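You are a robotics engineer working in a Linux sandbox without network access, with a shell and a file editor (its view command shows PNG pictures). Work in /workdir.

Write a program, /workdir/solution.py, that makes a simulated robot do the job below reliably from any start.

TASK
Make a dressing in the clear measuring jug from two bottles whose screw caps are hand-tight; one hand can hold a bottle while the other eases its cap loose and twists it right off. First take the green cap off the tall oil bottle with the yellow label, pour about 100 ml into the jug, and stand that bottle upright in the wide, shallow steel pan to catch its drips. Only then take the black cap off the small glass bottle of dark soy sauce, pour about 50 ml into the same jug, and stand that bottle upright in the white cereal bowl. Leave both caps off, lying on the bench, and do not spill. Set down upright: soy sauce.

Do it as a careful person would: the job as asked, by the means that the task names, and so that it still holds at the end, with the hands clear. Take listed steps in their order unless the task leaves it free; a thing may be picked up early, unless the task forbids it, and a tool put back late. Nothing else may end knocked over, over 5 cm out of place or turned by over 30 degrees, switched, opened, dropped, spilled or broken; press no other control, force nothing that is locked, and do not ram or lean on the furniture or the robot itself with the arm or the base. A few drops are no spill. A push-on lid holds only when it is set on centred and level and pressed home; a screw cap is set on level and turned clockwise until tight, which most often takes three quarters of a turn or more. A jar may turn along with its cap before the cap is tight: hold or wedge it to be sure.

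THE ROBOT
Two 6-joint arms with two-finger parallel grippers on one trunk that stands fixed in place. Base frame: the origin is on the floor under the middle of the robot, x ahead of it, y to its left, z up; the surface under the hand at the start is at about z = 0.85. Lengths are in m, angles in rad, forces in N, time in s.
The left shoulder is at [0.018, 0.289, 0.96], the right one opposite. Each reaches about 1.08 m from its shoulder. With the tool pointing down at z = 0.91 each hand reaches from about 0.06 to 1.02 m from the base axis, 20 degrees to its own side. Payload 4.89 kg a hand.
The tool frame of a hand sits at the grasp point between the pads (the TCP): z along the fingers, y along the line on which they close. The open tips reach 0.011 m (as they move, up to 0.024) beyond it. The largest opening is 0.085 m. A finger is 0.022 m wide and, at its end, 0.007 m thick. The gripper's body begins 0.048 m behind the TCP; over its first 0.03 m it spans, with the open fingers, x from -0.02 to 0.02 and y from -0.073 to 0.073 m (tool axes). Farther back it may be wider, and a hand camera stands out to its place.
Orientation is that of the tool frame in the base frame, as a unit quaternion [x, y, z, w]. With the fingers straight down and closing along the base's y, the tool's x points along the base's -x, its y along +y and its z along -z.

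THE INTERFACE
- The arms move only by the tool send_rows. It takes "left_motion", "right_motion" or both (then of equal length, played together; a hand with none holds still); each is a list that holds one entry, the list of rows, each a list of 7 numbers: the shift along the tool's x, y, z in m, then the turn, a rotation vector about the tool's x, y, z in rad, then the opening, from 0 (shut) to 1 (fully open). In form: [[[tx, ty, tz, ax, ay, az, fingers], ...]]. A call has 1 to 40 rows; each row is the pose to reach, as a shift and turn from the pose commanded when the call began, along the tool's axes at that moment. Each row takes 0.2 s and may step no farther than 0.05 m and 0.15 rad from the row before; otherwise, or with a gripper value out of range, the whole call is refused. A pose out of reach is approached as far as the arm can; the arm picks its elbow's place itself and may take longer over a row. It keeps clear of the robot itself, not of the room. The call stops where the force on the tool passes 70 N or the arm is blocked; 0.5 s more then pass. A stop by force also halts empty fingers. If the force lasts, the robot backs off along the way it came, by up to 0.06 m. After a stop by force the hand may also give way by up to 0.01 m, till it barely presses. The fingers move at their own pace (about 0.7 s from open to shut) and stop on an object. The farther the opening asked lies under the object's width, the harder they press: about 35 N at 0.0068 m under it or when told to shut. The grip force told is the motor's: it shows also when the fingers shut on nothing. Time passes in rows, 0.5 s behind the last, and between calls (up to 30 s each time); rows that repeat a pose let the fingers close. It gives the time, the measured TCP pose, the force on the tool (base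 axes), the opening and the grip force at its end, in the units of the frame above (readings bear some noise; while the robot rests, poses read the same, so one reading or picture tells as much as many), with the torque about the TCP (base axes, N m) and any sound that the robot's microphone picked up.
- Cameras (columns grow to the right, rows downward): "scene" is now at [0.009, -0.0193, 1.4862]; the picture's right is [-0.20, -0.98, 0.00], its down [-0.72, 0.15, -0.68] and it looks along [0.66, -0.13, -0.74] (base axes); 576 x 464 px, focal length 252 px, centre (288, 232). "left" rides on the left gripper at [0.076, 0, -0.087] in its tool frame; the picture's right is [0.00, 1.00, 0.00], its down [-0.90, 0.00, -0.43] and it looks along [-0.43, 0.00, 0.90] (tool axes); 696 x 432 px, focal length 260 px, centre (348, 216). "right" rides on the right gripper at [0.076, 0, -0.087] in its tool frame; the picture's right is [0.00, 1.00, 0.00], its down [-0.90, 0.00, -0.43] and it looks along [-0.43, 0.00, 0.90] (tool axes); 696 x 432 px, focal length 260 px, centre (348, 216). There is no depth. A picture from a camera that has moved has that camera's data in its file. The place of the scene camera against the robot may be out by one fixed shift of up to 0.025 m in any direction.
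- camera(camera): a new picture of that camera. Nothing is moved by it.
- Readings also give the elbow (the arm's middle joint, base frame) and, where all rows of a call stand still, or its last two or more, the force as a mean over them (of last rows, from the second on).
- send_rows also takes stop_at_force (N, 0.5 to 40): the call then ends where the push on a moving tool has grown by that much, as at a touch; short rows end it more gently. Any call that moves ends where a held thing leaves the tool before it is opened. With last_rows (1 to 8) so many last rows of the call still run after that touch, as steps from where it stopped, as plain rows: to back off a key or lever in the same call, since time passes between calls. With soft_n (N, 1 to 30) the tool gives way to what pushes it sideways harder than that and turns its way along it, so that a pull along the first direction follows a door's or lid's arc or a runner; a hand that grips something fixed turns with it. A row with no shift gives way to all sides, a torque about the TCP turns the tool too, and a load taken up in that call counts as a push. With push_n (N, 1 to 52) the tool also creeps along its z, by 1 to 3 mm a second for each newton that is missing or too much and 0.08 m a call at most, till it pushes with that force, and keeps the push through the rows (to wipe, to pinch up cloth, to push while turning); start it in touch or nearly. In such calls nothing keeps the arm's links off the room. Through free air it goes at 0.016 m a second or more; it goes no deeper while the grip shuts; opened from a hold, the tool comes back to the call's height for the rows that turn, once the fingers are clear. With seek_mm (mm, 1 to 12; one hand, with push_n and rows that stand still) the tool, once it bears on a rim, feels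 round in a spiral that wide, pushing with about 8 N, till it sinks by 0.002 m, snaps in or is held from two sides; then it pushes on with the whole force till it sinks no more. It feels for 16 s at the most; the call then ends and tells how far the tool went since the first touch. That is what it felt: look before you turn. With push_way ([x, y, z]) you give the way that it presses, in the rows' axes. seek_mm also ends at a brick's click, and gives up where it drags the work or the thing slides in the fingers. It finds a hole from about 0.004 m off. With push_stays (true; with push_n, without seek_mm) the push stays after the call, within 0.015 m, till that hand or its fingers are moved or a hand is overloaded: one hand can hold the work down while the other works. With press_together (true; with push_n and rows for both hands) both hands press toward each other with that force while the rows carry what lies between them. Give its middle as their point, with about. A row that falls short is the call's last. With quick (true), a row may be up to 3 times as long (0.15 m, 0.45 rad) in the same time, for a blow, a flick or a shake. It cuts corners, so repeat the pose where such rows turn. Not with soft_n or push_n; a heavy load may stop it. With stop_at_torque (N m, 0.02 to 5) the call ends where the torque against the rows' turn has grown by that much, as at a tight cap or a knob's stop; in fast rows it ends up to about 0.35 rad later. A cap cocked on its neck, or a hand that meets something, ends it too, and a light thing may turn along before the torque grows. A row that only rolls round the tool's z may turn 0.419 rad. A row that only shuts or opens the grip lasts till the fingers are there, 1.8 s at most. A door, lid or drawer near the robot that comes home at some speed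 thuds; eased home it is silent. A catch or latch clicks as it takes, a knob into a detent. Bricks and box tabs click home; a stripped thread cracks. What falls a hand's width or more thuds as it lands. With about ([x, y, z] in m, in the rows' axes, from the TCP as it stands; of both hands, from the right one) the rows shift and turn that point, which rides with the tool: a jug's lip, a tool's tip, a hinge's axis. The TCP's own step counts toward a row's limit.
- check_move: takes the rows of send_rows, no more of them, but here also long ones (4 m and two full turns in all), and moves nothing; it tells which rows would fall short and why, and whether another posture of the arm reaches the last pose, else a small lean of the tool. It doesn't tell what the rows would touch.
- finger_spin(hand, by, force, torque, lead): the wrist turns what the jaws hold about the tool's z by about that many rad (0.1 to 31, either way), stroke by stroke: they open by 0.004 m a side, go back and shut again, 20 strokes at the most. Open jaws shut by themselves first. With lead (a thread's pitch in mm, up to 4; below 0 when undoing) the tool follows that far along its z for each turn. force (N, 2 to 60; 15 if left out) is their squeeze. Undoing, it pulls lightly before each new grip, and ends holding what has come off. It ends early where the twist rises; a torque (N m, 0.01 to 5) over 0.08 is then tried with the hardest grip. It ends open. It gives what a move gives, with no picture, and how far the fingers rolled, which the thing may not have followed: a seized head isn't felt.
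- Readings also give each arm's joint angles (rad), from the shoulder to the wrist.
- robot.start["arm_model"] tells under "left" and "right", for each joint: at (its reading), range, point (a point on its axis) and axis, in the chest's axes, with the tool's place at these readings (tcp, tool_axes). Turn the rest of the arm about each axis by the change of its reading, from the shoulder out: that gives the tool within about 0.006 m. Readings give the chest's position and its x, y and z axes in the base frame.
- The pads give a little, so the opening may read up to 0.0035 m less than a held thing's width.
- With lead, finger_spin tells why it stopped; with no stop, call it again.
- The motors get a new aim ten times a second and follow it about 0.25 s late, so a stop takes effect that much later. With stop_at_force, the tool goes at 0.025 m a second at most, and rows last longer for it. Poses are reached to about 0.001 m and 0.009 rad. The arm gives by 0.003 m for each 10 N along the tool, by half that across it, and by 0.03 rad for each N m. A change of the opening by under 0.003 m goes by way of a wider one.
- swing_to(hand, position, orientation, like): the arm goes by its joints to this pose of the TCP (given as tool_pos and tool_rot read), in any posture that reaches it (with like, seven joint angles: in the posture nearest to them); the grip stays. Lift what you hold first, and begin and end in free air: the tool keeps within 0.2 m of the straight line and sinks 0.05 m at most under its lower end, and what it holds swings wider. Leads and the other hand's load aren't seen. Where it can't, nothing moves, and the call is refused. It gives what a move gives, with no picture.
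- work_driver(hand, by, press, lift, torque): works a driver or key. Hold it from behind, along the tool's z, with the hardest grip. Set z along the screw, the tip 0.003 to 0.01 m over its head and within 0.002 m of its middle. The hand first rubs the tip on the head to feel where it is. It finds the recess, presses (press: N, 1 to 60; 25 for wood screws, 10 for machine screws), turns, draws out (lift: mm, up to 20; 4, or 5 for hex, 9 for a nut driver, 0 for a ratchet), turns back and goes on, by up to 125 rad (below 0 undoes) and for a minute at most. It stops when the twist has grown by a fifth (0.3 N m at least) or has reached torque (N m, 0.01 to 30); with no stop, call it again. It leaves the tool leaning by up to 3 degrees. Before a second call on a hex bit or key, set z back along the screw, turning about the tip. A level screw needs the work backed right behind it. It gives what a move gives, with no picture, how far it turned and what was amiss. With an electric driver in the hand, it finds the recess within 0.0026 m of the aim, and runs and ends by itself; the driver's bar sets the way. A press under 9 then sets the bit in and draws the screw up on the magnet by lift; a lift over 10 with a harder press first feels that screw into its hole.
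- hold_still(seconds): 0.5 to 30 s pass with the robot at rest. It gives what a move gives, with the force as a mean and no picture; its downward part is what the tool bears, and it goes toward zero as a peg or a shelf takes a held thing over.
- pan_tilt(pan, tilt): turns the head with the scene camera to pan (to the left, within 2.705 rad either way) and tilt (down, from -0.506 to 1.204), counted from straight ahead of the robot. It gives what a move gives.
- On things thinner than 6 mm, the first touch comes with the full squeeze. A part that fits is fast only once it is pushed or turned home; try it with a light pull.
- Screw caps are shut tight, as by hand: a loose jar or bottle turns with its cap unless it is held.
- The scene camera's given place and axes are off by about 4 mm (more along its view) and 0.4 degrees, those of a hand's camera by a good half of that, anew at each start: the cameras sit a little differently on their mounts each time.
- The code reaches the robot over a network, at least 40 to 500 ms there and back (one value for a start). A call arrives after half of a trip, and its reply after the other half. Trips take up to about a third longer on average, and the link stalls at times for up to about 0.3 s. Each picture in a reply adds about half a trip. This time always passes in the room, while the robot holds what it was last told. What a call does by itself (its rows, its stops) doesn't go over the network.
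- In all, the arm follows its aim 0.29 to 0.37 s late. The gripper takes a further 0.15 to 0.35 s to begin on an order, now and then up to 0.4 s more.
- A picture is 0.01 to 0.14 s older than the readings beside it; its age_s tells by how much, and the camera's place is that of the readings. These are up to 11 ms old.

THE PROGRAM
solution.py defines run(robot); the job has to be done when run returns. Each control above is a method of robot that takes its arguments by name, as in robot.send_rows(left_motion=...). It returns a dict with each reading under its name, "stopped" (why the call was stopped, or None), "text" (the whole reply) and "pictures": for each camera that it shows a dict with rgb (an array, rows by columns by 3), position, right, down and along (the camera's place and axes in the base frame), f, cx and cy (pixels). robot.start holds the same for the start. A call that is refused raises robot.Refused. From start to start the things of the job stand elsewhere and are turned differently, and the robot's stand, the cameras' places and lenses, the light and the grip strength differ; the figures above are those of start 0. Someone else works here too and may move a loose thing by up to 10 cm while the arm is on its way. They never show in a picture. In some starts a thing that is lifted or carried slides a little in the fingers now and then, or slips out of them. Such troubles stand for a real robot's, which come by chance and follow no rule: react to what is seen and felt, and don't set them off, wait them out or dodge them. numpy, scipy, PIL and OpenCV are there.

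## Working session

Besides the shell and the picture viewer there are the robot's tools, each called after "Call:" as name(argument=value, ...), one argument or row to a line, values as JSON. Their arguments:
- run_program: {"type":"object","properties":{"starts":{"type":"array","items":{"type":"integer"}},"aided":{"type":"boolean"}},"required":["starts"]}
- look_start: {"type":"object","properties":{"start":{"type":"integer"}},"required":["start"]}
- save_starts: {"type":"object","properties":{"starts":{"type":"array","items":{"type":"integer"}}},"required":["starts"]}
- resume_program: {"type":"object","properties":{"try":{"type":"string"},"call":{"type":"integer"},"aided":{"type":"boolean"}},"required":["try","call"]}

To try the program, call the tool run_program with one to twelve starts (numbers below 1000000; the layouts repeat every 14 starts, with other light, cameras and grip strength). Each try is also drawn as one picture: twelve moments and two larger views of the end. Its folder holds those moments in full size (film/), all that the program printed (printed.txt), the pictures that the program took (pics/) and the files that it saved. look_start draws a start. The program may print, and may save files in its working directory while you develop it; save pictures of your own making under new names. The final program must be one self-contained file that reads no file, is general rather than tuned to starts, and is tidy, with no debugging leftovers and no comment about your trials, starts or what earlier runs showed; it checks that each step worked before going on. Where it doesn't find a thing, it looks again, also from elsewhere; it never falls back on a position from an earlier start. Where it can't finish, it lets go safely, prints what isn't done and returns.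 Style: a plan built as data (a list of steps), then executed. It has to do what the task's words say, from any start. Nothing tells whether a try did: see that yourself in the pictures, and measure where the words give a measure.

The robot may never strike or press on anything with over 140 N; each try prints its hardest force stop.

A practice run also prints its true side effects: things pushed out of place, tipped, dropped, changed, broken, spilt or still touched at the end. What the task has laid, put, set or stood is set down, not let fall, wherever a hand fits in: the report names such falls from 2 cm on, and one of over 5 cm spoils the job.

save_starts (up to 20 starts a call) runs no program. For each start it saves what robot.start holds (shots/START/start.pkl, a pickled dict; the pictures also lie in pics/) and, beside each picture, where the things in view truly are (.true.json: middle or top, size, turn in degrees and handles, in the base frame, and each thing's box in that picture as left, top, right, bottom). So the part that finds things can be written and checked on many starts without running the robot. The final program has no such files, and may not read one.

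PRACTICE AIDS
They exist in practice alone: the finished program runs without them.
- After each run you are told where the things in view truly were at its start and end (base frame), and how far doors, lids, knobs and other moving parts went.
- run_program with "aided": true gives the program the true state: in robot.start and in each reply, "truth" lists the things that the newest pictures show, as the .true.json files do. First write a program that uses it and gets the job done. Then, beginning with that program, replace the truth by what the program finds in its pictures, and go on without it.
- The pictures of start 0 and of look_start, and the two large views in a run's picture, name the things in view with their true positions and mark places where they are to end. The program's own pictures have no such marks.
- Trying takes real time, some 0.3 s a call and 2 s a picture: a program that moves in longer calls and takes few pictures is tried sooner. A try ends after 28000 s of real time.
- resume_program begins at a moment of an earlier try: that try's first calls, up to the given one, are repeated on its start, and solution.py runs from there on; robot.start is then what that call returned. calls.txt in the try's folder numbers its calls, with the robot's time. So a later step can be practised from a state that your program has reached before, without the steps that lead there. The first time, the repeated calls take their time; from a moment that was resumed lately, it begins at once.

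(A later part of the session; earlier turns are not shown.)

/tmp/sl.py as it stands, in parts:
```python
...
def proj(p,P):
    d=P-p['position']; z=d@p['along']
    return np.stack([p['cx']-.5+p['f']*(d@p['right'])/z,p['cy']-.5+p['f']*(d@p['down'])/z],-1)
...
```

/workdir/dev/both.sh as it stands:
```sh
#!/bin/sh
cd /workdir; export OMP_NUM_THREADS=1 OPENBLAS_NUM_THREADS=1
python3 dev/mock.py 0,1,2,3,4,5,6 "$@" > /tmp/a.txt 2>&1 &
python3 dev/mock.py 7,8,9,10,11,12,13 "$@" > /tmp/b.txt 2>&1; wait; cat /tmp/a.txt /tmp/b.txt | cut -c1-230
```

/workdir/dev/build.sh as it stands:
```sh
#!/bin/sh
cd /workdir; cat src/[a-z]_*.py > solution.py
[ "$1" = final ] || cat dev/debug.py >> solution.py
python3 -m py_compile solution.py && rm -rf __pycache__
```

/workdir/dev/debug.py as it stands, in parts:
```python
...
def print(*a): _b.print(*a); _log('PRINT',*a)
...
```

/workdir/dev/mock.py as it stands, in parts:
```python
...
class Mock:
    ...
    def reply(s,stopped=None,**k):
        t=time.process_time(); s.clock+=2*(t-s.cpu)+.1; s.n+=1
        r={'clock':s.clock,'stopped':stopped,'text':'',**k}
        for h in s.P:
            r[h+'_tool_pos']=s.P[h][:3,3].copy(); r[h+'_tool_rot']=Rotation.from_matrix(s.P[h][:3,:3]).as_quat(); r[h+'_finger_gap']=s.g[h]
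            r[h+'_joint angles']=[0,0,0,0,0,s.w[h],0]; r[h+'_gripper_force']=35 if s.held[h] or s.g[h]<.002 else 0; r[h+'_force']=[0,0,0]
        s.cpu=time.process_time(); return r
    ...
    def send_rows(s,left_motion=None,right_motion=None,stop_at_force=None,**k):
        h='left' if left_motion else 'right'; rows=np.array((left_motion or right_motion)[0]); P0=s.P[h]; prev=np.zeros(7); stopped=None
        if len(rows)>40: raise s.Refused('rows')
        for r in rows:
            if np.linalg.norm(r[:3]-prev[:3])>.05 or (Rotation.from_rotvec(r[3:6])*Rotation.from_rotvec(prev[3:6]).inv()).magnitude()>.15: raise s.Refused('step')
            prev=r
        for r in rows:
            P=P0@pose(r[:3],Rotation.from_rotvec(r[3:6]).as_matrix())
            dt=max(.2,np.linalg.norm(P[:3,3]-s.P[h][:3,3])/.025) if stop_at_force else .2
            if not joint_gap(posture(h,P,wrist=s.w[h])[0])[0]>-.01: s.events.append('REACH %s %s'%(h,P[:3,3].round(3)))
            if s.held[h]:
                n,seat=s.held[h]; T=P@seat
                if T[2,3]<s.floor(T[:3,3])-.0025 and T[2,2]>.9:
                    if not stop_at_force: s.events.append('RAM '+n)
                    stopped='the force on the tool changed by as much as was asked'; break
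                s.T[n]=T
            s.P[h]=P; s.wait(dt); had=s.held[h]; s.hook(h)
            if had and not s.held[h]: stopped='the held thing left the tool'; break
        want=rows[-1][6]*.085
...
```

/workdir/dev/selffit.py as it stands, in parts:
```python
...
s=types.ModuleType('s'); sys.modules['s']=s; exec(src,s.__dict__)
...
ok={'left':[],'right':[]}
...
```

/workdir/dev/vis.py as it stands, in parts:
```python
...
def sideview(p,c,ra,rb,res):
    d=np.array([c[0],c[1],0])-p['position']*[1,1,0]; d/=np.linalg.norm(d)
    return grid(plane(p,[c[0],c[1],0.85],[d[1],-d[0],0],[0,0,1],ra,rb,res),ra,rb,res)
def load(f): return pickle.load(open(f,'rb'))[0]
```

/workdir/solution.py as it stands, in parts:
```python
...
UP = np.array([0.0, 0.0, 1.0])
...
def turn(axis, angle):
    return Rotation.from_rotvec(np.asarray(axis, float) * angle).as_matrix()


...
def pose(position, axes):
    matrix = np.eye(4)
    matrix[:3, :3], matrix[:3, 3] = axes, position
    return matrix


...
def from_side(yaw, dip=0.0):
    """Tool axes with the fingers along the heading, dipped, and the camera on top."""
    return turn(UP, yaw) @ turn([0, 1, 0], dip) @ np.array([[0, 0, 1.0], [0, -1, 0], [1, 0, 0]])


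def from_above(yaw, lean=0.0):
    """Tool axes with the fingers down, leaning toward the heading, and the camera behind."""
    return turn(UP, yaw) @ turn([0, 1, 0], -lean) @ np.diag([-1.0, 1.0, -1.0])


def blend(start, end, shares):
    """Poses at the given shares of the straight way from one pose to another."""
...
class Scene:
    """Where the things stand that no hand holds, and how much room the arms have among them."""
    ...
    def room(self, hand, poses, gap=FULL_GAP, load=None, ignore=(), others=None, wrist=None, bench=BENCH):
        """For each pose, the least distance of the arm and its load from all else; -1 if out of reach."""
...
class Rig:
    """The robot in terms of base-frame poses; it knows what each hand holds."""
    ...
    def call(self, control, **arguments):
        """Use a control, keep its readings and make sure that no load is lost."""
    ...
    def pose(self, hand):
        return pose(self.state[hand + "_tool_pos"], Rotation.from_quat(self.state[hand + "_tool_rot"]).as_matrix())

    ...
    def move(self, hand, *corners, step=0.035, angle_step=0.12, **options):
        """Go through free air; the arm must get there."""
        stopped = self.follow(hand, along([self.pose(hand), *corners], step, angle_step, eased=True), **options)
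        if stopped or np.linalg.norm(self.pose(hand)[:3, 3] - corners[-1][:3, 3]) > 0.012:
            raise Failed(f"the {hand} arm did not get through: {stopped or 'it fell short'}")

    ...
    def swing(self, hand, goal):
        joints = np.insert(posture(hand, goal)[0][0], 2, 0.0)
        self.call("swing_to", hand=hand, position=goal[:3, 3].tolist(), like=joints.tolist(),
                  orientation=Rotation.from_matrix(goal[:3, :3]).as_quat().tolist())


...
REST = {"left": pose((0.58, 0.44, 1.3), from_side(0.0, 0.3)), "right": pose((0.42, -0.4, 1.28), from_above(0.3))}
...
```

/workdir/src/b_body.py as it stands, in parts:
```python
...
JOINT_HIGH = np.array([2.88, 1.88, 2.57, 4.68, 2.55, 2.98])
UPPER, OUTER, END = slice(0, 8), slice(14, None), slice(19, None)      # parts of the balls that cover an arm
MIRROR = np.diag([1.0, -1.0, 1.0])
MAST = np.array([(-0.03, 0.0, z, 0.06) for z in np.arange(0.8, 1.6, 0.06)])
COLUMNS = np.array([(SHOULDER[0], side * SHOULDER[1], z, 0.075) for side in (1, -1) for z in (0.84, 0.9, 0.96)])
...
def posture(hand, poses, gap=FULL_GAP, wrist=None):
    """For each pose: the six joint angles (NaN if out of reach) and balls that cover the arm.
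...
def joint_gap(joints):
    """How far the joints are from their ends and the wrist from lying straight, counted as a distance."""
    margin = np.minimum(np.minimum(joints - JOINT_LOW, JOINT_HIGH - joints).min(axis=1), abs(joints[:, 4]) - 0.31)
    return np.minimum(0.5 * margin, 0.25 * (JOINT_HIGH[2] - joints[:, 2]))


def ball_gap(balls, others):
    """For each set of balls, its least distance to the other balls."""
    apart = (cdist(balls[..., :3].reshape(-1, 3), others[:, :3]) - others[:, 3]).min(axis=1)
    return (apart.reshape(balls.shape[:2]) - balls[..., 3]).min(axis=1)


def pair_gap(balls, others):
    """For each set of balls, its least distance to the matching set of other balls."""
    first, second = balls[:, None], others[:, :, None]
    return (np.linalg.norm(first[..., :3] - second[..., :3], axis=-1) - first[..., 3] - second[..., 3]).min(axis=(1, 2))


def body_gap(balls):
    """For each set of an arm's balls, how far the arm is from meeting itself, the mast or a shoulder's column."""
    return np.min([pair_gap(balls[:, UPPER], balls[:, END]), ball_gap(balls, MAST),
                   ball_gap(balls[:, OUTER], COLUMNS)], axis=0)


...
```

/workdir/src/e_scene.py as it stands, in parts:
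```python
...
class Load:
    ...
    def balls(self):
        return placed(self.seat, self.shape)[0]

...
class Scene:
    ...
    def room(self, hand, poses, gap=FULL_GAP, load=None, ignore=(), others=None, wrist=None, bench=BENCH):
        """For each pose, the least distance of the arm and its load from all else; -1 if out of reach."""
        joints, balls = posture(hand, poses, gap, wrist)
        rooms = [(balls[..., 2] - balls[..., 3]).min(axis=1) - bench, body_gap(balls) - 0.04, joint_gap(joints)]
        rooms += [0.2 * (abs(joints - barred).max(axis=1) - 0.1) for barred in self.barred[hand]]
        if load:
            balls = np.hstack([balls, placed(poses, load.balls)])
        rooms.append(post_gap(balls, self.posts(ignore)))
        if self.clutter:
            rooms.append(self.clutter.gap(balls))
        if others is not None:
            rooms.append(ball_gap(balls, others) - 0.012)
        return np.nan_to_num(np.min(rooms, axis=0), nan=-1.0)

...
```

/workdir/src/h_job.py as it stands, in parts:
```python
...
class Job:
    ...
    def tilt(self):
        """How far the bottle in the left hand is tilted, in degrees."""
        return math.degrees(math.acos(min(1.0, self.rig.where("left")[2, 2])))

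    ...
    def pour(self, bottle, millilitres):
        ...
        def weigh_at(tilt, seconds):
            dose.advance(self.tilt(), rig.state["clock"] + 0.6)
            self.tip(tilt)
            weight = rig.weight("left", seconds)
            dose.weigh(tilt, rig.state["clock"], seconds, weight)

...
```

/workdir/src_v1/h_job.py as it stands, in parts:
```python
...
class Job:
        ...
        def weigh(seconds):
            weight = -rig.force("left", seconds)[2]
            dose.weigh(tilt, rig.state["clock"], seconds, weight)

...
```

```bash
cd /workdir && cat >> dev/selffit.py <<'EOF'
if len(sys.argv)>2:
    def parts(b):
        d=np.linalg.norm(b[:,:,None,:3]-s.MAST[None,None,:,:3],axis=-1)-b[:,:,None,3]-s.MAST[:,3]
        return d.min(axis=2)
    for h in ok:
        P=np.array(ok[h]); j,b=s.posture(h,P); d=parts(b)[:,:14]; own=s.pair_gap(b[:,s.UPPER],b[:,s.END])
        for i in np.argsort(d.min(axis=1))[:10]: print(h,'mast',j[i],'%.3f'%d[i].min(),d[i].argmin(),b[i,d[i].argmin(),:3])
        for i in np.argsort(own)[:6]: print(h,'own',j[i],'%.3f'%own[i],'old %.3f'%s.pair_gap(b[i:i+1,2:8],b[i:i+1,s.END])[0])
    for kind,h,P,short,text in D:
        if kind=='way' and short and h=='right' and 'body' in text:
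            j,b=s.posture(h,P[short[0]]); d=parts(b)[0,:14]; print('FAIL',j,d.min(),d.argmin(),b[0,d.argmin(),:3],s.pair_gap(b[:,s.UPPER],b[:,s.END]))
EOF
python3 dev/selffit.py runs/018_start0/self.pkl 1 | grep -v "^map\|^way" | cut -c1-200
```

```text
left 12677 reached: least other [0.021, 0.022, 0.024, 0.025, 0.025, 0.027, 0.029, 0.03] body [0.011, 0.012, 0.014, 0.015, 0.017, 0.022, 0.023, 0.026] fore [-0.032, -0.03, -0.025]
right 4111 reached: least other [0.021, 0.022, 0.025, 0.026, 0.029, 0.03, 0.032, 0.033] body [-0.03, -0.026, -0.023, -0.02, -0.016, -0.013, -0.013, -0.008] fore [0.053, 0.071, 0.091]
left mast [ 1.13  0.8   1.25  0.31 -2.    0.07] 0.011 7 [0.07 0.09 1.25]
left mast [ 1.12  0.83  0.98 -0.04 -2.32  0.19] 0.012 7 [0.08 0.08 1.25]
left mast [ 1.12  0.79  1.22  0.35 -2.17  0.06] 0.014 7 [0.07 0.09 1.26]
left mast [ 1.1   0.91  0.72 -0.39 -2.69  0.41] 0.015 7 [0.09 0.06 1.22]
left mast [ 1.09  0.89  1.   -0.27 -2.69  0.55] 0.017 7 [0.09 0.07 1.23]
left mast [ 1.18  0.66  1.2  -0.06 -2.6   1.4 ] 0.022 7 [0.04 0.13 1.29]
left mast [ 1.09  0.77  1.22  0.19 -2.55  0.2 ] 0.023 7 [0.08 0.1  1.27]
left mast [ 1.07  0.94  0.57 -0.27 -2.4   0.16] 0.026 7 [0.11 0.05 1.21]
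left mast [ 1.1   0.71  1.36  0.33 -2.    0.08] 0.026 7 [0.07 0.11 1.28]
left mast [ 1.06  1.16  0.64  0.2  -2.37 -1.79] 0.028 6 [0.11 0.06 1.11]
left own [ 0.61 -0.56  2.46  0.1  -1.76  0.05] 0.057 old 0.067
left own [-0.41  0.91  0.92  3.58 -1.35  1.82] 0.061 old 0.061
left own [-0.58  0.45  1.48  3.33 -1.46  2.01] 0.063 old 0.063
left own [-0.52  0.47  1.42  3.34 -1.54  2.02] 0.064 old 0.064
left own [-0.54  0.44  1.47  3.41 -1.44  1.98] 0.064 old 0.064
left own [-0.16 -0.57  2.43 -0.12 -0.45 -0.37] 0.067 old 0.071
right mast [-0.94 -0.83  1.76  0.99  1.31 -1.34] -0.030 7 [-0.02 -0.09  1.25]
right mast [-0.95 -0.82  1.93  1.17  1.5  -0.92] -0.026 7 [-0.01 -0.09  1.25]
right mast [-0.96 -0.8   2.01  1.19  1.6  -1.14] -0.023 7 [-0.   -0.09  1.25]
right mast [-0.88 -0.81  2.48  1.75  1.62  0.61] -0.020 7 [-0.03 -0.1   1.25]
right mast [-1.54 -1.04  2.17  1.13  1.61 -1.67] -0.016 8 [ 0.05 -0.05  1.18]
right mast [-0.77 -1.02  2.34  1.32  1.65 -1.56] -0.013 7 [-0.11 -0.07  1.18]
right mast [-1.14 -0.85  1.69  0.82  1.3  -1.67] -0.013 7 [ 0.05 -0.07  1.24]
right mast [-1.22 -0.92  2.09  1.17  1.6  -1.37] -0.008 7 [ 0.07 -0.06  1.22]
right mast [-0.82 -0.77  2.41  1.7   1.62  0.52] -0.008 7 [-0.05 -0.11  1.26]
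right mast [-1.03 -0.75  2.08  1.32  1.65 -1.47] -0.004 7 [ 0.03 -0.1   1.27]
right own [-0.06 -0.95  2.46  1.51  1.6   1.57] 0.028 old 0.106
right own [-0.77 -1.02  2.34  1.32  1.65 -1.56] 0.030 old 0.093
right own [-0.1  -0.91  2.4   1.49  1.6   1.38] 0.047 old 0.116
right own [-1.54 -1.04  2.17  1.13  1.61 -1.67] 0.070 old 0.093
right own [-0.14 -0.86  2.34  1.48  1.59  1.19] 0.070 old 0.131
right own [-0.64 -0.88  2.23  1.34  1.63 -1.36] 0.078 old 0.125
FAIL [[-1.35 -0.98  1.99  1.05  1.46 -1.24]] -0.033375814108162156 8 [-0.02 -0.08  1.2 ] [0.12]
FAIL [[-0.01 -0.99  2.52  1.53  1.6   1.77]] 0.1636891136882802 2 [-0.04 -0.29  1.03] [0.01]
```

```bash
cd /workdir && python3 - <<'EOF'
def sub(f,a,b,n=1):
    s=open(f).read(); assert s.count(a)==n,(f,a,s.count(a)); open(f,'w').write(s.replace(a,b))
sub('src/b_body.py','''    return np.min([pair_gap(balls[:, UPPER], balls[:, END]), ball_gap(balls, MAST),
                   ball_gap(balls[:, OUTER], COLUMNS)], axis=0)
''','''    outer = np.minimum(pair_gap(balls[:, UPPER], balls[:, END]), ball_gap(balls[:, OUTER], np.vstack([MAST, COLUMNS])))
    return np.minimum(outer - 0.04, ball_gap(balls[:, ELBOW], MAST) + 0.02)
''')
sub('src/b_body.py','''UPPER, OUTER, END = slice(0, 8), slice(14, None), slice(19, None)      # parts of the balls that cover an arm
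''','''# Parts of the chain of balls that covers an arm, from the shoulder out.
UPPER, ELBOW, OUTER, END = slice(0, 8), slice(5, 14), slice(14, None), slice(19, None)
''')
sub('src/e_scene.py','body_gap(balls) - 0.04,','body_gap(balls),')
sub('src/h_job.py','''            dose.weigh(tilt, rig.state["clock"], seconds, weight)''','''            dose.weigh(self.tilt(), rig.state["clock"], seconds, weight)''')
sub('dev/mock.py',"r[h+'_joint angles']=[0,0,0,0,0,s.w[h],0];","r[h+'_joint angles']=np.insert(posture(h,s.P[h],wrist=s.w[h])[0][0],2,0);")
sub('dev/mock.py',"""            if not joint_gap(posture(h,P,wrist=s.w[h])[0])[0]>-.01: s.events.append('REACH %s %s'%(h,P[:3,3].round(3)))
""","""            J=posture(h,P,wrist=s.w[h])[0]
            if not joint_gap(J)[0]>-.01: s.events.append('REACH %s %s'%(h,P[:3,3].round(3)))
            if os.environ.get('FOLD') and h=='left' and J[0,4]<-float(os.environ['FOLD']) and abs(np.sin(J[0,5]-.45))>.75: s.events.append('FOLD'); break
""")
EOF
python3 dev/selffit.py runs/018_start0/self.pkl | grep -v "joint 4" | cut -c1-200; grep -n "dose\b\|dose " runs/014_start45/log.txt | head -5;  time sh dev/both.sh "[0]" 0
```

```text
way left [ 1.12  0.55  1.82  0.75 -1.74 -1.14] [ 0.3  -0.28  0.93] room 0.000 other 0.012 (36,0) trunk 0.081 (28,2) body 0.041 fore 0.115 the arm would meet the other arm; short by 0.016 m and 0.035
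way right [1.2  0.78 0.39 0.96 1.86 2.21] [0.26 0.26 1.17] room 0.009 other 0.021 (23,7) trunk 0.138 (12,9) body 0.019 fore 0.112 the arm would meet the other arm; short by 0.008 m and 0.017
way right [1.19 0.89 0.46 1.37 1.71 1.39] [0.27 0.38 1.08] room 0.007 other 0.023 (24,6) trunk 0.135 (36,16) body 0.007 fore 0.125 the arm would meet the other arm; short by 0.029 m and 0.052
way right [-0.55 -0.41  1.65  0.93  1.84  2.48] [ 0.29 -0.48  1.23] room 0.048 other 0.356 (7,7) trunk 0.253 (43,19) body 0.115 fore 0.113 joint 6 at its end (1 is at the shoulder); short by 0.003 m 
way right [ 0.95  0.63  1.34  2.02  0.94 -1.42] [0.26 0.33 0.96] room 0.009 other 0.021 (38,0) trunk 0.119 (38,16) body 0.079 fore 0.175 the arm would meet the other arm; short by 0.009 m and 0.017
left 12677 reached: least other [0.021, 0.022, 0.024, 0.025, 0.025, 0.027, 0.029, 0.03] body [0.01, 0.017, 0.019, 0.019, 0.021, 0.021, 0.022, 0.023] fore [-0.032, -0.03, -0.025]
right 4111 reached: least other [0.021, 0.022, 0.025, 0.026, 0.029, 0.03, 0.032, 0.033] body [-0.012, -0.01, -0.01, -0.006, -0.003, -0.0, 0.004, 0.007] fore [0.053, 0.071, 0.091]
0 0 OK 1007s cpu 9 ml 103 45  room 0.031 oil>57,-7/-40(L0)1s r33 oilcap@38,-15 lift88/65 p15/19 p15/19 soy>55,14/-10(L0)1s r32 soycap@63,3 lift79/41 b-72/25 b-72/25
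1 0 OK 970s cpu 9 ml 101 52  room 0.035 oil>66,-4/0(L0)1s r32 oilcap@40,-20 lift88/65 p0/48 p0/48 soy>51,17/0(L0)1s r35 soycap@63,8 lift73/41 b-63/45 b-63/45
2 0 OK 935s cpu 9 ml 99 48  room 0.031 oil>45,-16/-40(L0)1s r21 oilcap@40,-30 lift88/65 p-3/48 p-3/48 soy>51,17/0(L0)1s r35 soycap@63,8 lift73/41 b-45/48 b-45/48
3 0 OK 946s cpu 9 ml 105 53  room 0.032 oil>54,2/-50(L0)1s r31 oilcap@50,-12 lift88/65 p-0/48 p-0/48 soy>42,-1/-30(L0)1s r31 soycap@35,-15 lift73/41 b-45/42 b-45/42
4 0 OK 950s cpu 9 ml 102 48  room 0.034 oil>62,9/-3(L0)1s r35 oilcap@65,-7 lift98/75 p18/48 p18/48 soy>54,23/10(L14)1s r32 soycap@65,15 lift73/41 b-63/20 b-63/20
5 0 OK 951s cpu 8 ml 90 49  room 0.036 oil>57,2/-10(L0)1s r31 oilcap@55,-30 lift88/65 p15/48 p15/48 soy>54,23/10(L0)1s r32 soycap@58,8 lift73/41 b-57/22 b-57/22
6 0 OK 867s cpu 8 ml 102 47  room 0.032 oil>54,5/-20(L0)1s r30 oilcap@38,-7 lift88/65 p6/48 p6/48 soy>54,23/10(L14)1s r32 soycap@65,15 lift79/41 b-48/45 b-48/45
7 0 OK 986s cpu 9 ml 102 50  room 0.031 oil>66,-1/0(L0)1s r36 oilcap@58,-35 lift88/65 p6/48 p6/48 soy>51,14/0(L0)1s r39 soycap@60,3 lift73/41 b-66/11 r32 soy@60,-5
8 0 OK 937s cpu 8 ml 100 48  room 0.034 oil>63,2/0(L14)1s r29 oilcap@40,-15 lift88/65 p24/48 p24/48 soy>51,17/0(L0)1s r35 soycap@63,8 lift73/43 b-60/47 b-60/47
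9 0 OK 969s cpu 10 ml 99 53  room 0.031 oil>63,2/0(L0)1s r37 oilcap@50,-15 lift88/65 p3/48 p3/48 soy>51,17/0(L0)1s r35 soycap@63,8 lift73/41 b-48/48 b-48/48
10 0 OK 1025s cpu 10 ml 104 53  room 0.030 oil>60,5/0(L0)1s r27 oilcap@35,-10 lift98/75 p9/48 p9/48 soy>51,17/0(L0)1s r39 soycap@60,5 lift77/53 b-66/16 r35 soy@53,0
11 0 OK 943s cpu 8 ml 99 49  room 0.034 oil>51,-1/-20(L0)1s r36 oilcap@35,-15 lift88/65 p15/48 p15/48 soy>51,14/0(L0)1s r39 soycap@60,3 lift79/41 b-45/48 b-45/48
12 0 OK 974s cpu 8 ml 98 51  room 0.033 oil>66,2/-40(L0)1s r30 oilcap@42,0 lift88/65 p-0/48 p-0/48 soy>51,17/0(L0)1s r35 soycap@63,8 lift79/41 b-87/26 b-87/26
13 0 OK 997s cpu 8 ml 99 51  room 0.033 oil>48,5/-20(L0)1s r39 oilcap@63,-7 lift88/65 p-18/46 p-18/46 soy>51,17/0(L0)1s r35 soycap@63,8 lift79/41 b-81/19 b-81/19
real	1m2.858s
user	1m47.241s
sys	0m16.471s
```

```bash
cd /workdir && echo "--- FOLD 2.25"; FOLD=2.25 sh dev/both.sh "[0]" 0 | sed 's/oil>.*b-[0-9]*\/[0-9]*//' ; echo "--- TROUBLE"; TROUBLE=1 sh dev/both.sh "[1,2]" 0
```

```text
--- FOLD 2.25
0 0 OK 1007s cpu 9 ml 103 45  room 0.031 
1 0 OK 970s cpu 9 ml 101 52  room 0.035 
2 0 OK 936s cpu 10 ml 99 48  room 0.031 
3 0 OK 946s cpu 9 ml 105 53  room 0.032 
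4 0 OK 949s cpu 9 ml 102 48  room 0.034 
5 0 OK 983s cpu 9 ml 92 49  room 0.036 
6 0 OK 868s cpu 9 ml 102 47  room 0.032 
7 0 OK 986s cpu 9 ml 102 50  room 0.031  r32 soy@60,-5
8 0 OK 1034s cpu 9 ml 98 54  room 0.034  FOLD the left arm fell short;
9 0 OK 967s cpu 9 ml 99 53  room 0.031 
10 0 OK 1030s cpu 14 ml 95 50  room 0.030  FOLD FOLD FOLD FOLD the left ar
11 0 OK 943s cpu 8 ml 99 49  room 0.034 
12 0 OK 973s cpu 8 ml 98 51  room 0.033 
13 0 OK 998s cpu 9 ml 99 51  room 0.033 
--- TROUBLE
0 1 OK 987s cpu 10 ml 103 49  room 0.032 capslip the oil cap has slipped out of the right hand;
1 1 OK 955s cpu 8 ml 99 47  room 0.036 capslip the oil cap has slipped out of the right hand;
2 1 OK 1025s cpu 9 ml 100 46  room 0.033 movesoy@458>42,24 slideo13
3 1 OK 988s cpu 8 ml 98 50  room 0.031
4 1 OK 940s cpu 11 ml 102 47  room 0.034 slides6 movejug@921>50,-28
5 1 OK 957s cpu 8 ml 97 50  room 0.030
6 1 OK 1019s cpu 8 ml 99 47  room 0.030 movesoy@61>49,24 capslip the oil cap has slipped out of the right hand;
0 2 OK 987s cpu 10 ml 98 54  room 0.036 slideo33 slides33
1 2 OK 1004s cpu 9 ml 104 51  room 0.036 capslip slides6 slides8 slides4 the oil cap has slipped out of the right hand;
2 2 OK 973s cpu 8 ml 96 48  room 0.033 slides5
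3 2 OK 966s cpu 8 ml 102 48  room 0.031 slideo5 slideo13 slides2
4 2 OK 1037s cpu 11 ml 102 50  room 0.034 slideo13 slides0
5 2 OK 1035s cpu 9 ml 102 48  room 0.036 movepan@148>76,22 movesoy@514>44,32 the soy sauce bottle is not where it was;
6 2 OK 994s cpu 9 ml 94 48  room 0.039 capslip slideo13 capslip REACH right [0.55  0.22  1.146] REACH right [0.549 0.219 1.144] slides8 slides13 the oil cap has slipped out of the right hand; the soy cap has slipped out of the rig
7 1 OK 963s cpu 8 ml 103 50  room 0.033 movejug@75>49,-24 capslip the oil cap has slipped out of the right hand;
8 1 OK 969s cpu 8 ml 96 49  room 0.031 slideo5
9 1 OK 963s cpu 9 ml 97 50  room 0.031 capslip slides33 the soy cap has slipped out of the right hand;
10 1 OK 951s cpu 9 ml 99 49  room 0.030 slideo4
11 1 OK 1063s cpu 9 ml 104 47  room 0.035 slideo6 slideo5 movesoy@526>44,19 the soy sauce bottle is not where it was;
12 1 OK 1022s cpu 8 ml 99 47  room 0.030 slides6 capslip the soy cap has slipped out of the right hand;
13 1 OK 967s cpu 8 ml 99 49  room 0.034 capslip the oil cap has slipped out of the right hand;
7 2 OK 954s cpu 9 ml 98 48  room 0.033 capslip slideo5 movebowl@463>75,-30 movesoy@467>29,18 slides5 slides13 the oil cap has slipped out of the right hand; the soy sauce bottle is not where it was;
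8 2 OK 975s cpu 9 ml 105 49  room 0.031 slideo8 slideo5 slides25
9 2 OK 999s cpu 9 ml 100 45  room 0.031 slideo13
10 2 OK 960s cpu 10 ml 98 48  room 0.030 movebowl@57>68,-23 slides5
11 2 OK 951s cpu 9 ml 99 49  room 0.034 slides5 slides13
12 2 OK 935s cpu 8 ml 99 47  room 0.033
13 2 OK 979s cpu 8 ml 102 51  room 0.035 capslip slideo5 movesoy@484>40,30 movesoy@496>36,37 the oil cap has slipped out of the right hand;
```

```bash
cd /workdir && cat > dev/lagtest.py <<'EOF'


def run(robot):
    rig = Rig(robot)
    rig.move("right", REST["right"])
    rig.move("left", pose((0.5, 0.53, 1.33), from_above(0.0)))
    rig.swing("left", REST["left"])
    for hand, sign in (("left", -1), ("right", 1)):
        home = rig.pose(hand)
        for step, angle in ((0.035, 0.0), (0.0, 0.12), (0.035, 0.12), (0.025, 0.07), (0.02, 0.08)):
            goal = pose(home[:3, 3] + [0, sign * 8 * step, 0], turn(UP, sign * 8 * angle) @ home[:3, :3])
            for target in (goal, home):
                poses = blend(rig.pose(hand), target, np.arange(1, 9) / 8)
                local = np.linalg.inv(rig.pose(hand)) @ poses
                rows = np.c_[local[:, :3, 3], Rotation.from_matrix(local[:, :3, :3]).as_rotvec(), np.ones(8)]
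                r = rig.call("send_rows", **{hand + "_motion": [rows.tolist()]})
                missed = np.linalg.inv(rig.pose(hand)) @ target
                print(hand, step, angle, r["stopped"], "%.1f mm %.4f rad" % (1000 * np.linalg.norm(missed[:3, 3]), Rotation.from_matrix(missed[:3, :3]).magnitude()), rig.state[hand + "_tool_rot"])
EOF
cat src/[a-z]_*.py dev/lagtest.py > solution.py; cat dev/vis.py | head -40; cat runs/016_start100/pics/$(ls runs/016_start100/pics | grep right.json | tail -1)
```

```text
import numpy as np, cv2, pickle
def proj(p,P):
    d=np.asarray(P)-p['position']; z=d@p['along']
    return np.stack([p['cx']+p['f']*(d@p['right'])/z,p['cy']+p['f']*(d@p['down'])/z],-1)
def plane(p,o,a,b,ra,rb,res):
    A=np.arange(ra[0],ra[1],res);B=np.arange(rb[1],rb[0],-res)
    P=np.array(o)+A[None,:,None]*np.array(a)+B[:,None,None]*np.array(b)
    uv=proj(p,P).astype(np.float32)-0.5
    return cv2.remap(p['rgb'],uv[...,0],uv[...,1],cv2.INTER_CUBIC)
def grid(im,ra,rb,res,step=0.01):
    im=im.copy()
    for a in np.arange(np.ceil(ra[0]/step),ra[1]/step):
        x=int(round((a*step-ra[0])/res))
        for b in np.arange(np.ceil(rb[0]/step),rb[1]/step):
            y=int(round((rb[1]-b*step)/res)); c=(255,0,0) if (a%5==0 or b%5==0) else (0,90,255)
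            cv2.circle(im,(x,y),1,c,-1)
    for b in np.arange(np.ceil(rb[0]/0.05),rb[1]/0.05):
        cv2.putText(im,f'{b*0.05:.2f}',(0,int((rb[1]-b*0.05)/res)),0,0.4,(255,255,0))
    return im
def sideview(p,c,ra,rb,res):
    d=np.array([c[0],c[1],0])-p['position']*[1,1,0]; d/=np.linalg.norm(d)
    return grid(plane(p,[c[0],c[1],0.85],[d[1],-d[0],0],[0,0,1],ra,rb,res),ra,rb,res)
def load(f): return pickle.load(open(f,'rb'))[0]
{"position": [0.6335, -0.1506, 1.2445], "right": [0.0019, 1.0, 0.0011], "down": [0.9738, -0.0021, 0.2274], "along": [0.2274, 0.0006, -0.9738], "f": 260.3, "cx": 348.0, "cy": 216.0, "age_s": 0.017}
```

Call:
run_program(
  starts=[0,1,2],
)

```text
start 0: the program ran to its end; ended at 60 s after 23 calls; force stops 0; side effects: none; picture: runs/019_start0/film.png
truly, at the start (base frame, m): sunflower oil bottle middle [0.569, -0.087, 0.986], turned 86.0 degrees; measuring jug middle [0.47, -0.26, 0.922], turned -83.0 degrees; shallow pan top [0.78, 0.045, 0.854], turned -87.0 degrees; soy sauce bottle middle [0.553, 0.14, 0.941], turned 24.0 degrees; bowl top [0.642, -0.261, 0.858], turned 179.0 degrees; lid middle [0.553, 0.14, 1.027], turned 24.0 degrees; lid middle [0.569, -0.087, 1.117], turned 86.0 degrees; used noodle cup middle [0.57, 0.31, 0.902], turned -90.0 degrees
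truly, at the end (base frame, m): sunflower oil bottle middle [0.569, -0.087, 0.986], turned 86.0 degrees; measuring jug middle [0.47, -0.26, 0.922], turned -83.0 degrees; shallow pan top [0.78, 0.045, 0.854], turned -87.0 degrees; soy sauce bottle middle [0.553, 0.14, 0.941], turned 24.0 degrees; bowl top [0.642, -0.261, 0.858], turned 179.0 degrees; spray bottle trigger middle [0.87, 0.437, 1.075], turned to -0.0 degrees (shut 0.0, open 20.0); lid middle [0.569, -0.087, 1.117], turned 86.0 degrees; lid middle [0.553, 0.14, 1.027], turned 24.0 degrees; used noodle cup middle [0.57, 0.31, 0.902], turned -90.0 degrees; kitchen scale tare button middle [0.574, 0.425, 0.869], slid to -0.0 (shut 0.0, open 0.002); kitchen scale middle [0.66, 0.48, 0.859], turned -90.0 degrees
truly, parts that move: kitchen scale tare button slides from 0 (shut) to 2 (open) mm: -0 at the start, -0 to -0 on the way, -0 at the end; spray bottle trigger turns from 0 (shut) to 20 (open) degrees: -0 at the start, -0 to -0 on the way, -0 at the end
left 0.035 0.0 None 3.0 mm 0.0026 rad [0.804, 0.001, 0.594, -0.002]
left 0.035 0.0 None 3.8 mm 0.0048 rad [0.804, -0.001, 0.594, 0.0]
left 0.0 0.12 None 1.5 mm 0.3545 rad [0.766, -0.239, 0.57, 0.176]
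left 0.0 0.12 None 0.4 mm 0.0063 rad [0.805, 0.002, 0.593, 0.001]
left 0.035 0.12 None 2.5 mm 0.0090 rad [0.714, -0.369, 0.53, 0.27]
left 0.035 0.12 None 1.4 mm 0.0100 rad [0.805, -0.001, 0.593, 0.003]
left 0.025 0.07 None 1.7 mm 0.0095 rad [0.774, -0.22, 0.572, 0.159]
left 0.025 0.07 None 2.6 mm 0.0138 rad [0.802, -0.001, 0.597, 0.005]
left 0.02 0.08 None 0.9 mm 0.0091 rad [0.766, -0.252, 0.562, 0.184]
left 0.02 0.08 None 2.2 mm 0.0069 rad [0.803, 0.004, 0.596, 0.0]
right 0.035 0.0 None 2.4 mm 0.0000 rad [-0.148, 0.989, -0.001, -0.002]
right 0.035 0.0 None 1.0 mm 0.0000 rad [-0.148, 0.989, -0.001, -0.002]
right 0.0 0.12 None 1.1 mm 0.0031 rad [-0.589, 0.808, -0.002, -0.002]
right 0.0 0.12 None 0.7 mm 0.0057 rad [-0.148, 0.989, 0.001, 0.0]
right 0.035 0.12 None 1.9 mm 0.0046 rad [-0.588, 0.809, -0.004, -0.002]
right 0.035 0.12 None 2.6 mm 0.0045 rad [-0.148, 0.989, 0.001, -0.003]
right 0.025 0.07 None 3.6 mm 0.0044 rad [-0.414, 0.91, -0.003, -0.002]
right 0.025 0.07 None 1.3 mm 0.0082 rad [-0.148, 0.989, 0.003, -0.001]
right 0.02 0.08 None 2.6 mm 0.0101 rad [-0.452, 0.892, -0.006, -0.004]
right 0.02 0.08 None 1.4 mm 0.0044 rad [-0.15, 0.989, 0.0, -0.002]

start 1: the program ran to its end; ended at 60 s after 23 calls; force stops 0; side effects: none; picture: runs/019_start1/film.png
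truly, at the start (base frame, m): sunflower oil bottle middle [0.591, 0.115, 0.986], turned -110.0 degrees; measuring jug middle [0.505, -0.318, 0.922], turned -74.0 degrees; shallow pan top [0.944, 0.115, 0.854], turned 44.0 degrees; soy sauce bottle middle [0.449, 0.171, 0.941], turned -108.0 degrees; bowl top [0.686, -0.267, 0.858], turned 91.0 degrees; lid middle [0.449, 0.171, 1.027], turned -108.0 degrees; lid middle [0.591, 0.115, 1.117], turned -110.0 degrees
truly, at the end (base frame, m): sunflower oil bottle middle [0.591, 0.115, 0.986], turned -110.0 degrees; measuring jug middle [0.505, -0.318, 0.922], turned -74.0 degrees; shallow pan top [0.944, 0.115, 0.854], turned 44.0 degrees; soy sauce bottle middle [0.449, 0.171, 0.941], turned -108.0 degrees; bowl top [0.686, -0.267, 0.858], turned 91.0 degrees; lid middle [0.591, 0.115, 1.117], turned -110.0 degrees; lid middle [0.449, 0.171, 1.027], turned -108.0 degrees; used noodle cup middle [0.62, 0.31, 0.902], turned -90.0 degrees
truly, parts that move: kitchen scale tare button slides from 0 (shut) to 2 (open) mm: -0 at the start, -0 to -0 on the way, -0 at the end
left 0.035 0.0 None 2.9 mm 0.0072 rad [0.804, 0.0, 0.594, -0.001]
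left 0.035 0.0 None 1.8 mm 0.0020 rad [0.806, 0.0, 0.592, 0.001]
left 0.0 0.12 None 2.9 mm 0.3670 rad [0.77, -0.237, 0.566, 0.173]
left 0.0 0.12 None 0.8 mm 0.0092 rad [0.804, 0.001, 0.595, 0.003]
left 0.035 0.12 None 1.3 mm 0.0125 rad [0.718, -0.375, 0.52, 0.273]
left 0.035 0.12 None 1.1 mm 0.0087 rad [0.805, 0.0, 0.593, 0.005]
left 0.025 0.07 None 0.4 mm 0.0049 rad [0.775, -0.222, 0.568, 0.163]
left 0.025 0.07 None 3.5 mm 0.0082 rad [0.804, -0.001, 0.594, 0.004]
left 0.02 0.08 None 1.0 mm 0.0108 rad [0.767, -0.254, 0.559, 0.183]
left 0.02 0.08 None 2.2 mm 0.0082 rad [0.806, -0.002, 0.592, 0.005]
right 0.035 0.0 None 2.8 mm 0.0045 rad [-0.148, 0.989, -0.003, 0.0]
right 0.035 0.0 None 2.3 mm 0.0045 rad [-0.149, 0.989, 0.001, 0.001]
right 0.0 0.12 None 1.3 mm 0.0052 rad [-0.59, 0.807, 0.001, 0.0]
right 0.0 0.12 None 0.6 mm 0.0045 rad [-0.149, 0.989, 0.001, -0.001]
right 0.035 0.12 None 3.6 mm 0.0083 rad [-0.589, 0.808, -0.005, 0.0]
right 0.035 0.12 None 1.3 mm 0.0028 rad [-0.15, 0.989, 0.0, 0.0]
right 0.025 0.07 None 2.4 mm 0.0085 rad [-0.413, 0.911, -0.002, -0.001]
right 0.025 0.07 None 2.4 mm 0.0062 rad [-0.151, 0.988, 0.0, 0.002]
right 0.02 0.08 None 1.8 mm 0.0034 rad [-0.452, 0.892, 0.0, -0.001]
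right 0.02 0.08 None 2.2 mm 0.0035 rad [-0.148, 0.989, -0.002, 0.001]

start 2: the program ran to its end; ended at 56 s after 23 calls; force stops 0; side effects: none; picture: runs/019_start2/film.png
truly, at the start (base frame, m): sunflower oil bottle middle [0.536, 0.1, 0.986], turned 109.0 degrees; measuring jug middle [0.535, -0.36, 0.922], turned -7.0 degrees; shallow pan top [0.781, 0.073, 0.854], turned -30.0 degrees; soy sauce bottle middle [0.36, 0.231, 0.941], turned 147.0 degrees; bowl top [0.635, -0.152, 0.858], turned 90.0 degrees; lid middle [0.536, 0.1, 1.117], turned 109.0 degrees; lid middle [0.36, 0.231, 1.027], turned 147.0 degrees; cereal bowl middle [0.635, -0.152, 0.884], turned 90.0 degrees; rice cooker heat dial middle [0.773, -0.27, 0.902], turned to 210.0 degrees (shut 210.0, open 0.0); rice cooker lid middle [0.903, -0.27, 1.065], turned -90.0 degrees; mug middle [0.68, -0.52, 0.897], turned -120.0 degrees
truly, at the end (base frame, m): sunflower oil bottle middle [0.536, 0.1, 0.986], turned 109.0 degrees; measuring jug middle [0.535, -0.36, 0.922], turned -7.0 degrees; shallow pan top [0.781, 0.073, 0.854], turned -30.0 degrees; soy sauce bottle middle [0.36, 0.231, 0.941], turned 147.0 degrees; bowl top [0.635, -0.152, 0.858], turned 90.0 degrees; spray bottle trigger middle [0.87, 0.437, 1.075], turned to -0.0 degrees (shut 0.0, open 20.0); lid middle [0.536, 0.1, 1.117], turned 109.0 degrees; lid middle [0.36, 0.231, 1.027], turned 147.0 degrees; used noodle cup middle [0.57, 0.31, 0.902], turned -90.0 degrees; kitchen scale tare button middle [0.574, 0.425, 0.869], slid to -0.0 (shut 0.0, open 0.002); kitchen scale middle [0.66, 0.48, 0.859], turned -90.0 degrees
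truly, parts that move: rice cooker heat dial turns from 210 (shut) to 0 (open) degrees: 210 at the start, 210 to 210 on the way, 210 at the end; spray bottle trigger turns from 0 (shut) to 20 (open) degrees: -0 at the start, -0 to -0 on the way, -0 at the end; kitchen scale tare button slides from 0 (shut) to 2 (open) mm: -0 at the start, -0 to -0 on the way, -0 at the end
left 0.035 0.0 None 0.7 mm 0.0040 rad [0.805, 0.0, 0.593, 0.0]
left 0.035 0.0 None 1.3 mm 0.0000 rad [0.804, -0.001, 0.594, 0.001]
left 0.0 0.12 None 1.2 mm 0.3599 rad [0.768, -0.239, 0.567, 0.176]
left 0.0 0.12 None 0.5 mm 0.0085 rad [0.802, 0.001, 0.597, 0.002]
left 0.035 0.12 None 1.5 mm 0.0114 rad [0.717, -0.371, 0.523, 0.274]
left 0.035 0.12 None 1.4 mm 0.0087 rad [0.803, -0.002, 0.595, 0.005]
left 0.025 0.07 None 0.6 mm 0.0106 rad [0.772, -0.223, 0.574, 0.161]
left 0.025 0.07 None 1.5 mm 0.0105 rad [0.807, -0.002, 0.591, 0.004]
left 0.02 0.08 None 0.9 mm 0.0073 rad [0.763, -0.252, 0.565, 0.185]
left 0.02 0.08 None 1.5 mm 0.0062 rad [0.804, -0.001, 0.595, 0.004]
right 0.035 0.0 None 1.7 mm 0.0040 rad [-0.149, 0.989, -0.001, 0.001]
right 0.035 0.0 None 1.0 mm 0.0040 rad [-0.149, 0.989, 0.003, 0.001]
right 0.0 0.12 None 1.2 mm 0.0017 rad [-0.589, 0.808, 0.002, 0.0]
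right 0.0 0.12 None 0.8 mm 0.0057 rad [-0.149, 0.989, -0.001, -0.001]
right 0.035 0.12 None 0.9 mm 0.0082 rad [-0.59, 0.807, -0.002, 0.002]
right 0.035 0.12 None 1.2 mm 0.0102 rad [-0.146, 0.989, 0.005, 0.0]
right 0.025 0.07 None 0.7 mm 0.0067 rad [-0.419, 0.908, 0.002, -0.001]
right 0.025 0.07 None 1.2 mm 0.0020 rad [-0.149, 0.989, 0.001, 0.002]
right 0.02 0.08 None 0.8 mm 0.0086 rad [-0.452, 0.892, -0.003, 0.001]
right 0.02 0.08 None 0.5 mm 0.0085 rad [-0.15, 0.989, 0.005, 0.002]
```

```bash
cd /workdir && sh dev/build.sh final && python3 - <<'EOF'
import solution as s, numpy as np
sc=s.Scene({'left':[],'right':[]})
for y in (0.4,0.5,0.6,0.7,0.96):
    P=s.pose((0.58,0.44,1.3),s.from_side(-y,0.3)); print(y,s.posture('left',P)[0].round(2),sc.room('left',[P]).round(3))
EOF
rm -rf __pycache__
cat > dev/level2.py <<'EOF'
"""Side views of the jug from a try's own pictures: after the oil (K=1) and after the soy (K=2)."""
import sys; sys.path.insert(0,'/workdir/dev')
import glob,json,re,os,numpy as np,vis,cv2
from PIL import Image
JUG=eval(open('/workdir/dev/jugs.txt').read())
ims=[]; K=int(sys.argv[2])
for d in sorted(glob.glob('/workdir/runs/'+sys.argv[1])):
    st=int(d.split('start')[-1]); x,y,yaw=JUG[st]; c=np.array([x,y])-0.0125*np.array([np.cos(np.radians(yaw)),np.sin(np.radians(yaw))])
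    calls=[l.split() for l in open(d+'/calls.txt') if l[0].isdigit()]
    cams=[int(l[0]) for l in calls if l[3]=='camera']
    holds=[int(l[0]) for a,l in zip(calls,calls[1:]) if l[3]=='hold_still' and float(l[1])-float(a[1])>25]
    fs=[f for f in sorted(glob.glob(d+'/pics/*.json')) if not os.path.basename(f).startswith('000') and 'scene' not in f]
    assert len(fs)==len(cams),(d,len(fs),len(cams))
    best=None; k=0; prev=0
    for f,n in zip(fs,cams):
        if any(prev<h<n for h in holds): k+=1
        prev=n
        if k!=K or 'right' not in f: continue
        p=json.load(open(f)); p={**p,**{q:np.array(p[q]) for q in('position','right','down','along')}}
        e=np.array([*c,.865])-p['position']; uv=vis.proj(p,[*c,.865]); sl=np.degrees(np.arctan2(np.hypot(*e[:2]),-e[2]))
        free=(25<uv[0]<670 and 20<uv[1]<240) or (abs(uv[0]-348)<70 and uv[1]<330)
        q=np.sin(np.radians(sl))/np.linalg.norm(e)
        if e@p['along']>0 and free and (best is None or q>best[0]): best=(q,sl,f,p,np.linalg.norm(e))
    if best is None: print(st,'no view'); continue
    q,sl,f,p,dist=best; p['rgb']=np.array(Image.open(f[:-4]+'png').convert('RGB'))
    print(st,os.path.basename(f),'slant %.0f dist %.2f'%(sl,dist),re.findall(r'poured about (\d+)',open(d+'/printed.txt').read()))
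    e=np.array([*c,0])-p['position']*np.array([1,1,0]); e/=np.linalg.norm(e)
    im=vis.sideview(p,c-e[:2]*.049,(-.07,.07),(-.02,.1),.00035); cv2.putText(im,f'{st} {K}',(290,20),0,.6,(255,255,0)); ims.append(im)
while len(ims)%4: ims.append(ims[0]*0)
Image.fromarray(np.vstack([np.hstack(ims[i:i+4]) for i in range(0,len(ims),4)])).save('/workdir/m%d.png'%K)
EOF
echo '{100:(.535,-.36,-7),101:(.453,-.313,-98),102:(.538,-.275,-96),103:(.446,-.166,177),104:(.511,-.147,-89),105:(.495,-.193,-176),106:(.52,-.19,-129),107:(.529,-.337,70),108:(.472,-.153,50),109:(.477,-.295,-81),110:(.48,-.145,-90),111:(.46,-.149,-79),
}' > dev/jugs.txt; head -3 runs/016_start100/calls.txt; python3 dev/level2.py '016_*' 1; python3 dev/level2.py '016_*' 2
```

```text
0.4 [[-0.77 -0.06  1.47 -0.84 -0.5  -0.61]] [0.048]
0.5 [[-0.79  0.01  1.43 -0.98 -0.41 -0.8 ]] [0.048]
0.6 [[-0.81  0.08  1.4   5.11 -0.34 -1.06]] [-0.214]
0.7 [[-0.82  0.15  1.39  4.87 -0.3  -1.39]] [-0.093]
0.96 [[-0.8   0.28  1.42  4.28 -0.36 -2.16]] [0.023]
1 2.4 s send_rows
2 2.7 s camera
3 4.3 s send_rows
100 213_right.json slant 44 dist 0.33 ['103', '48']
101 218_right.json slant 35 dist 0.34 ['99', '49']
102 222_right.json slant 35 dist 0.34 ['105', '49']
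103 253_right.json slant 44 dist 0.33 ['96', '48']
104 220_right.json slant 44 dist 0.33 ['102', '48']
105 239_right.json slant 44 dist 0.33 ['98', '48']
106 224_right.json slant 44 dist 0.33 ['106', '48']
107 218_right.json slant 12 dist 0.43 ['99', '48']
108 255_right.json slant 45 dist 0.33 []
109 222_right.json slant 45 dist 0.33 ['103', '49']
110 231_right.json slant 44 dist 0.33 ['99', '48']
111 235_right.json slant 43 dist 0.32 ['101', '48']
100 311_right.json slant 32 dist 0.45 ['103', '48']
101 325_right.json slant 44 dist 0.40 ['99', '49']
102 305_right.json slant 52 dist 0.47 ['105', '49']
103 349_right.json slant 47 dist 0.53 ['96', '48']
104 314_right.json slant 49 dist 0.45 ['102', '48']
105 no view
106 321_right.json slant 41 dist 0.48 ['106', '48']
107 315_right.json slant 39 dist 0.47 ['99', '48']
108 324_right.json slant 45 dist 0.33 []
109 313_right.json slant 39 dist 0.47 ['103', '49']
110 332_right.json slant 54 dist 0.40 ['99', '48']
111 352_right.json slant 49 dist 0.53 ['101', '48']
```

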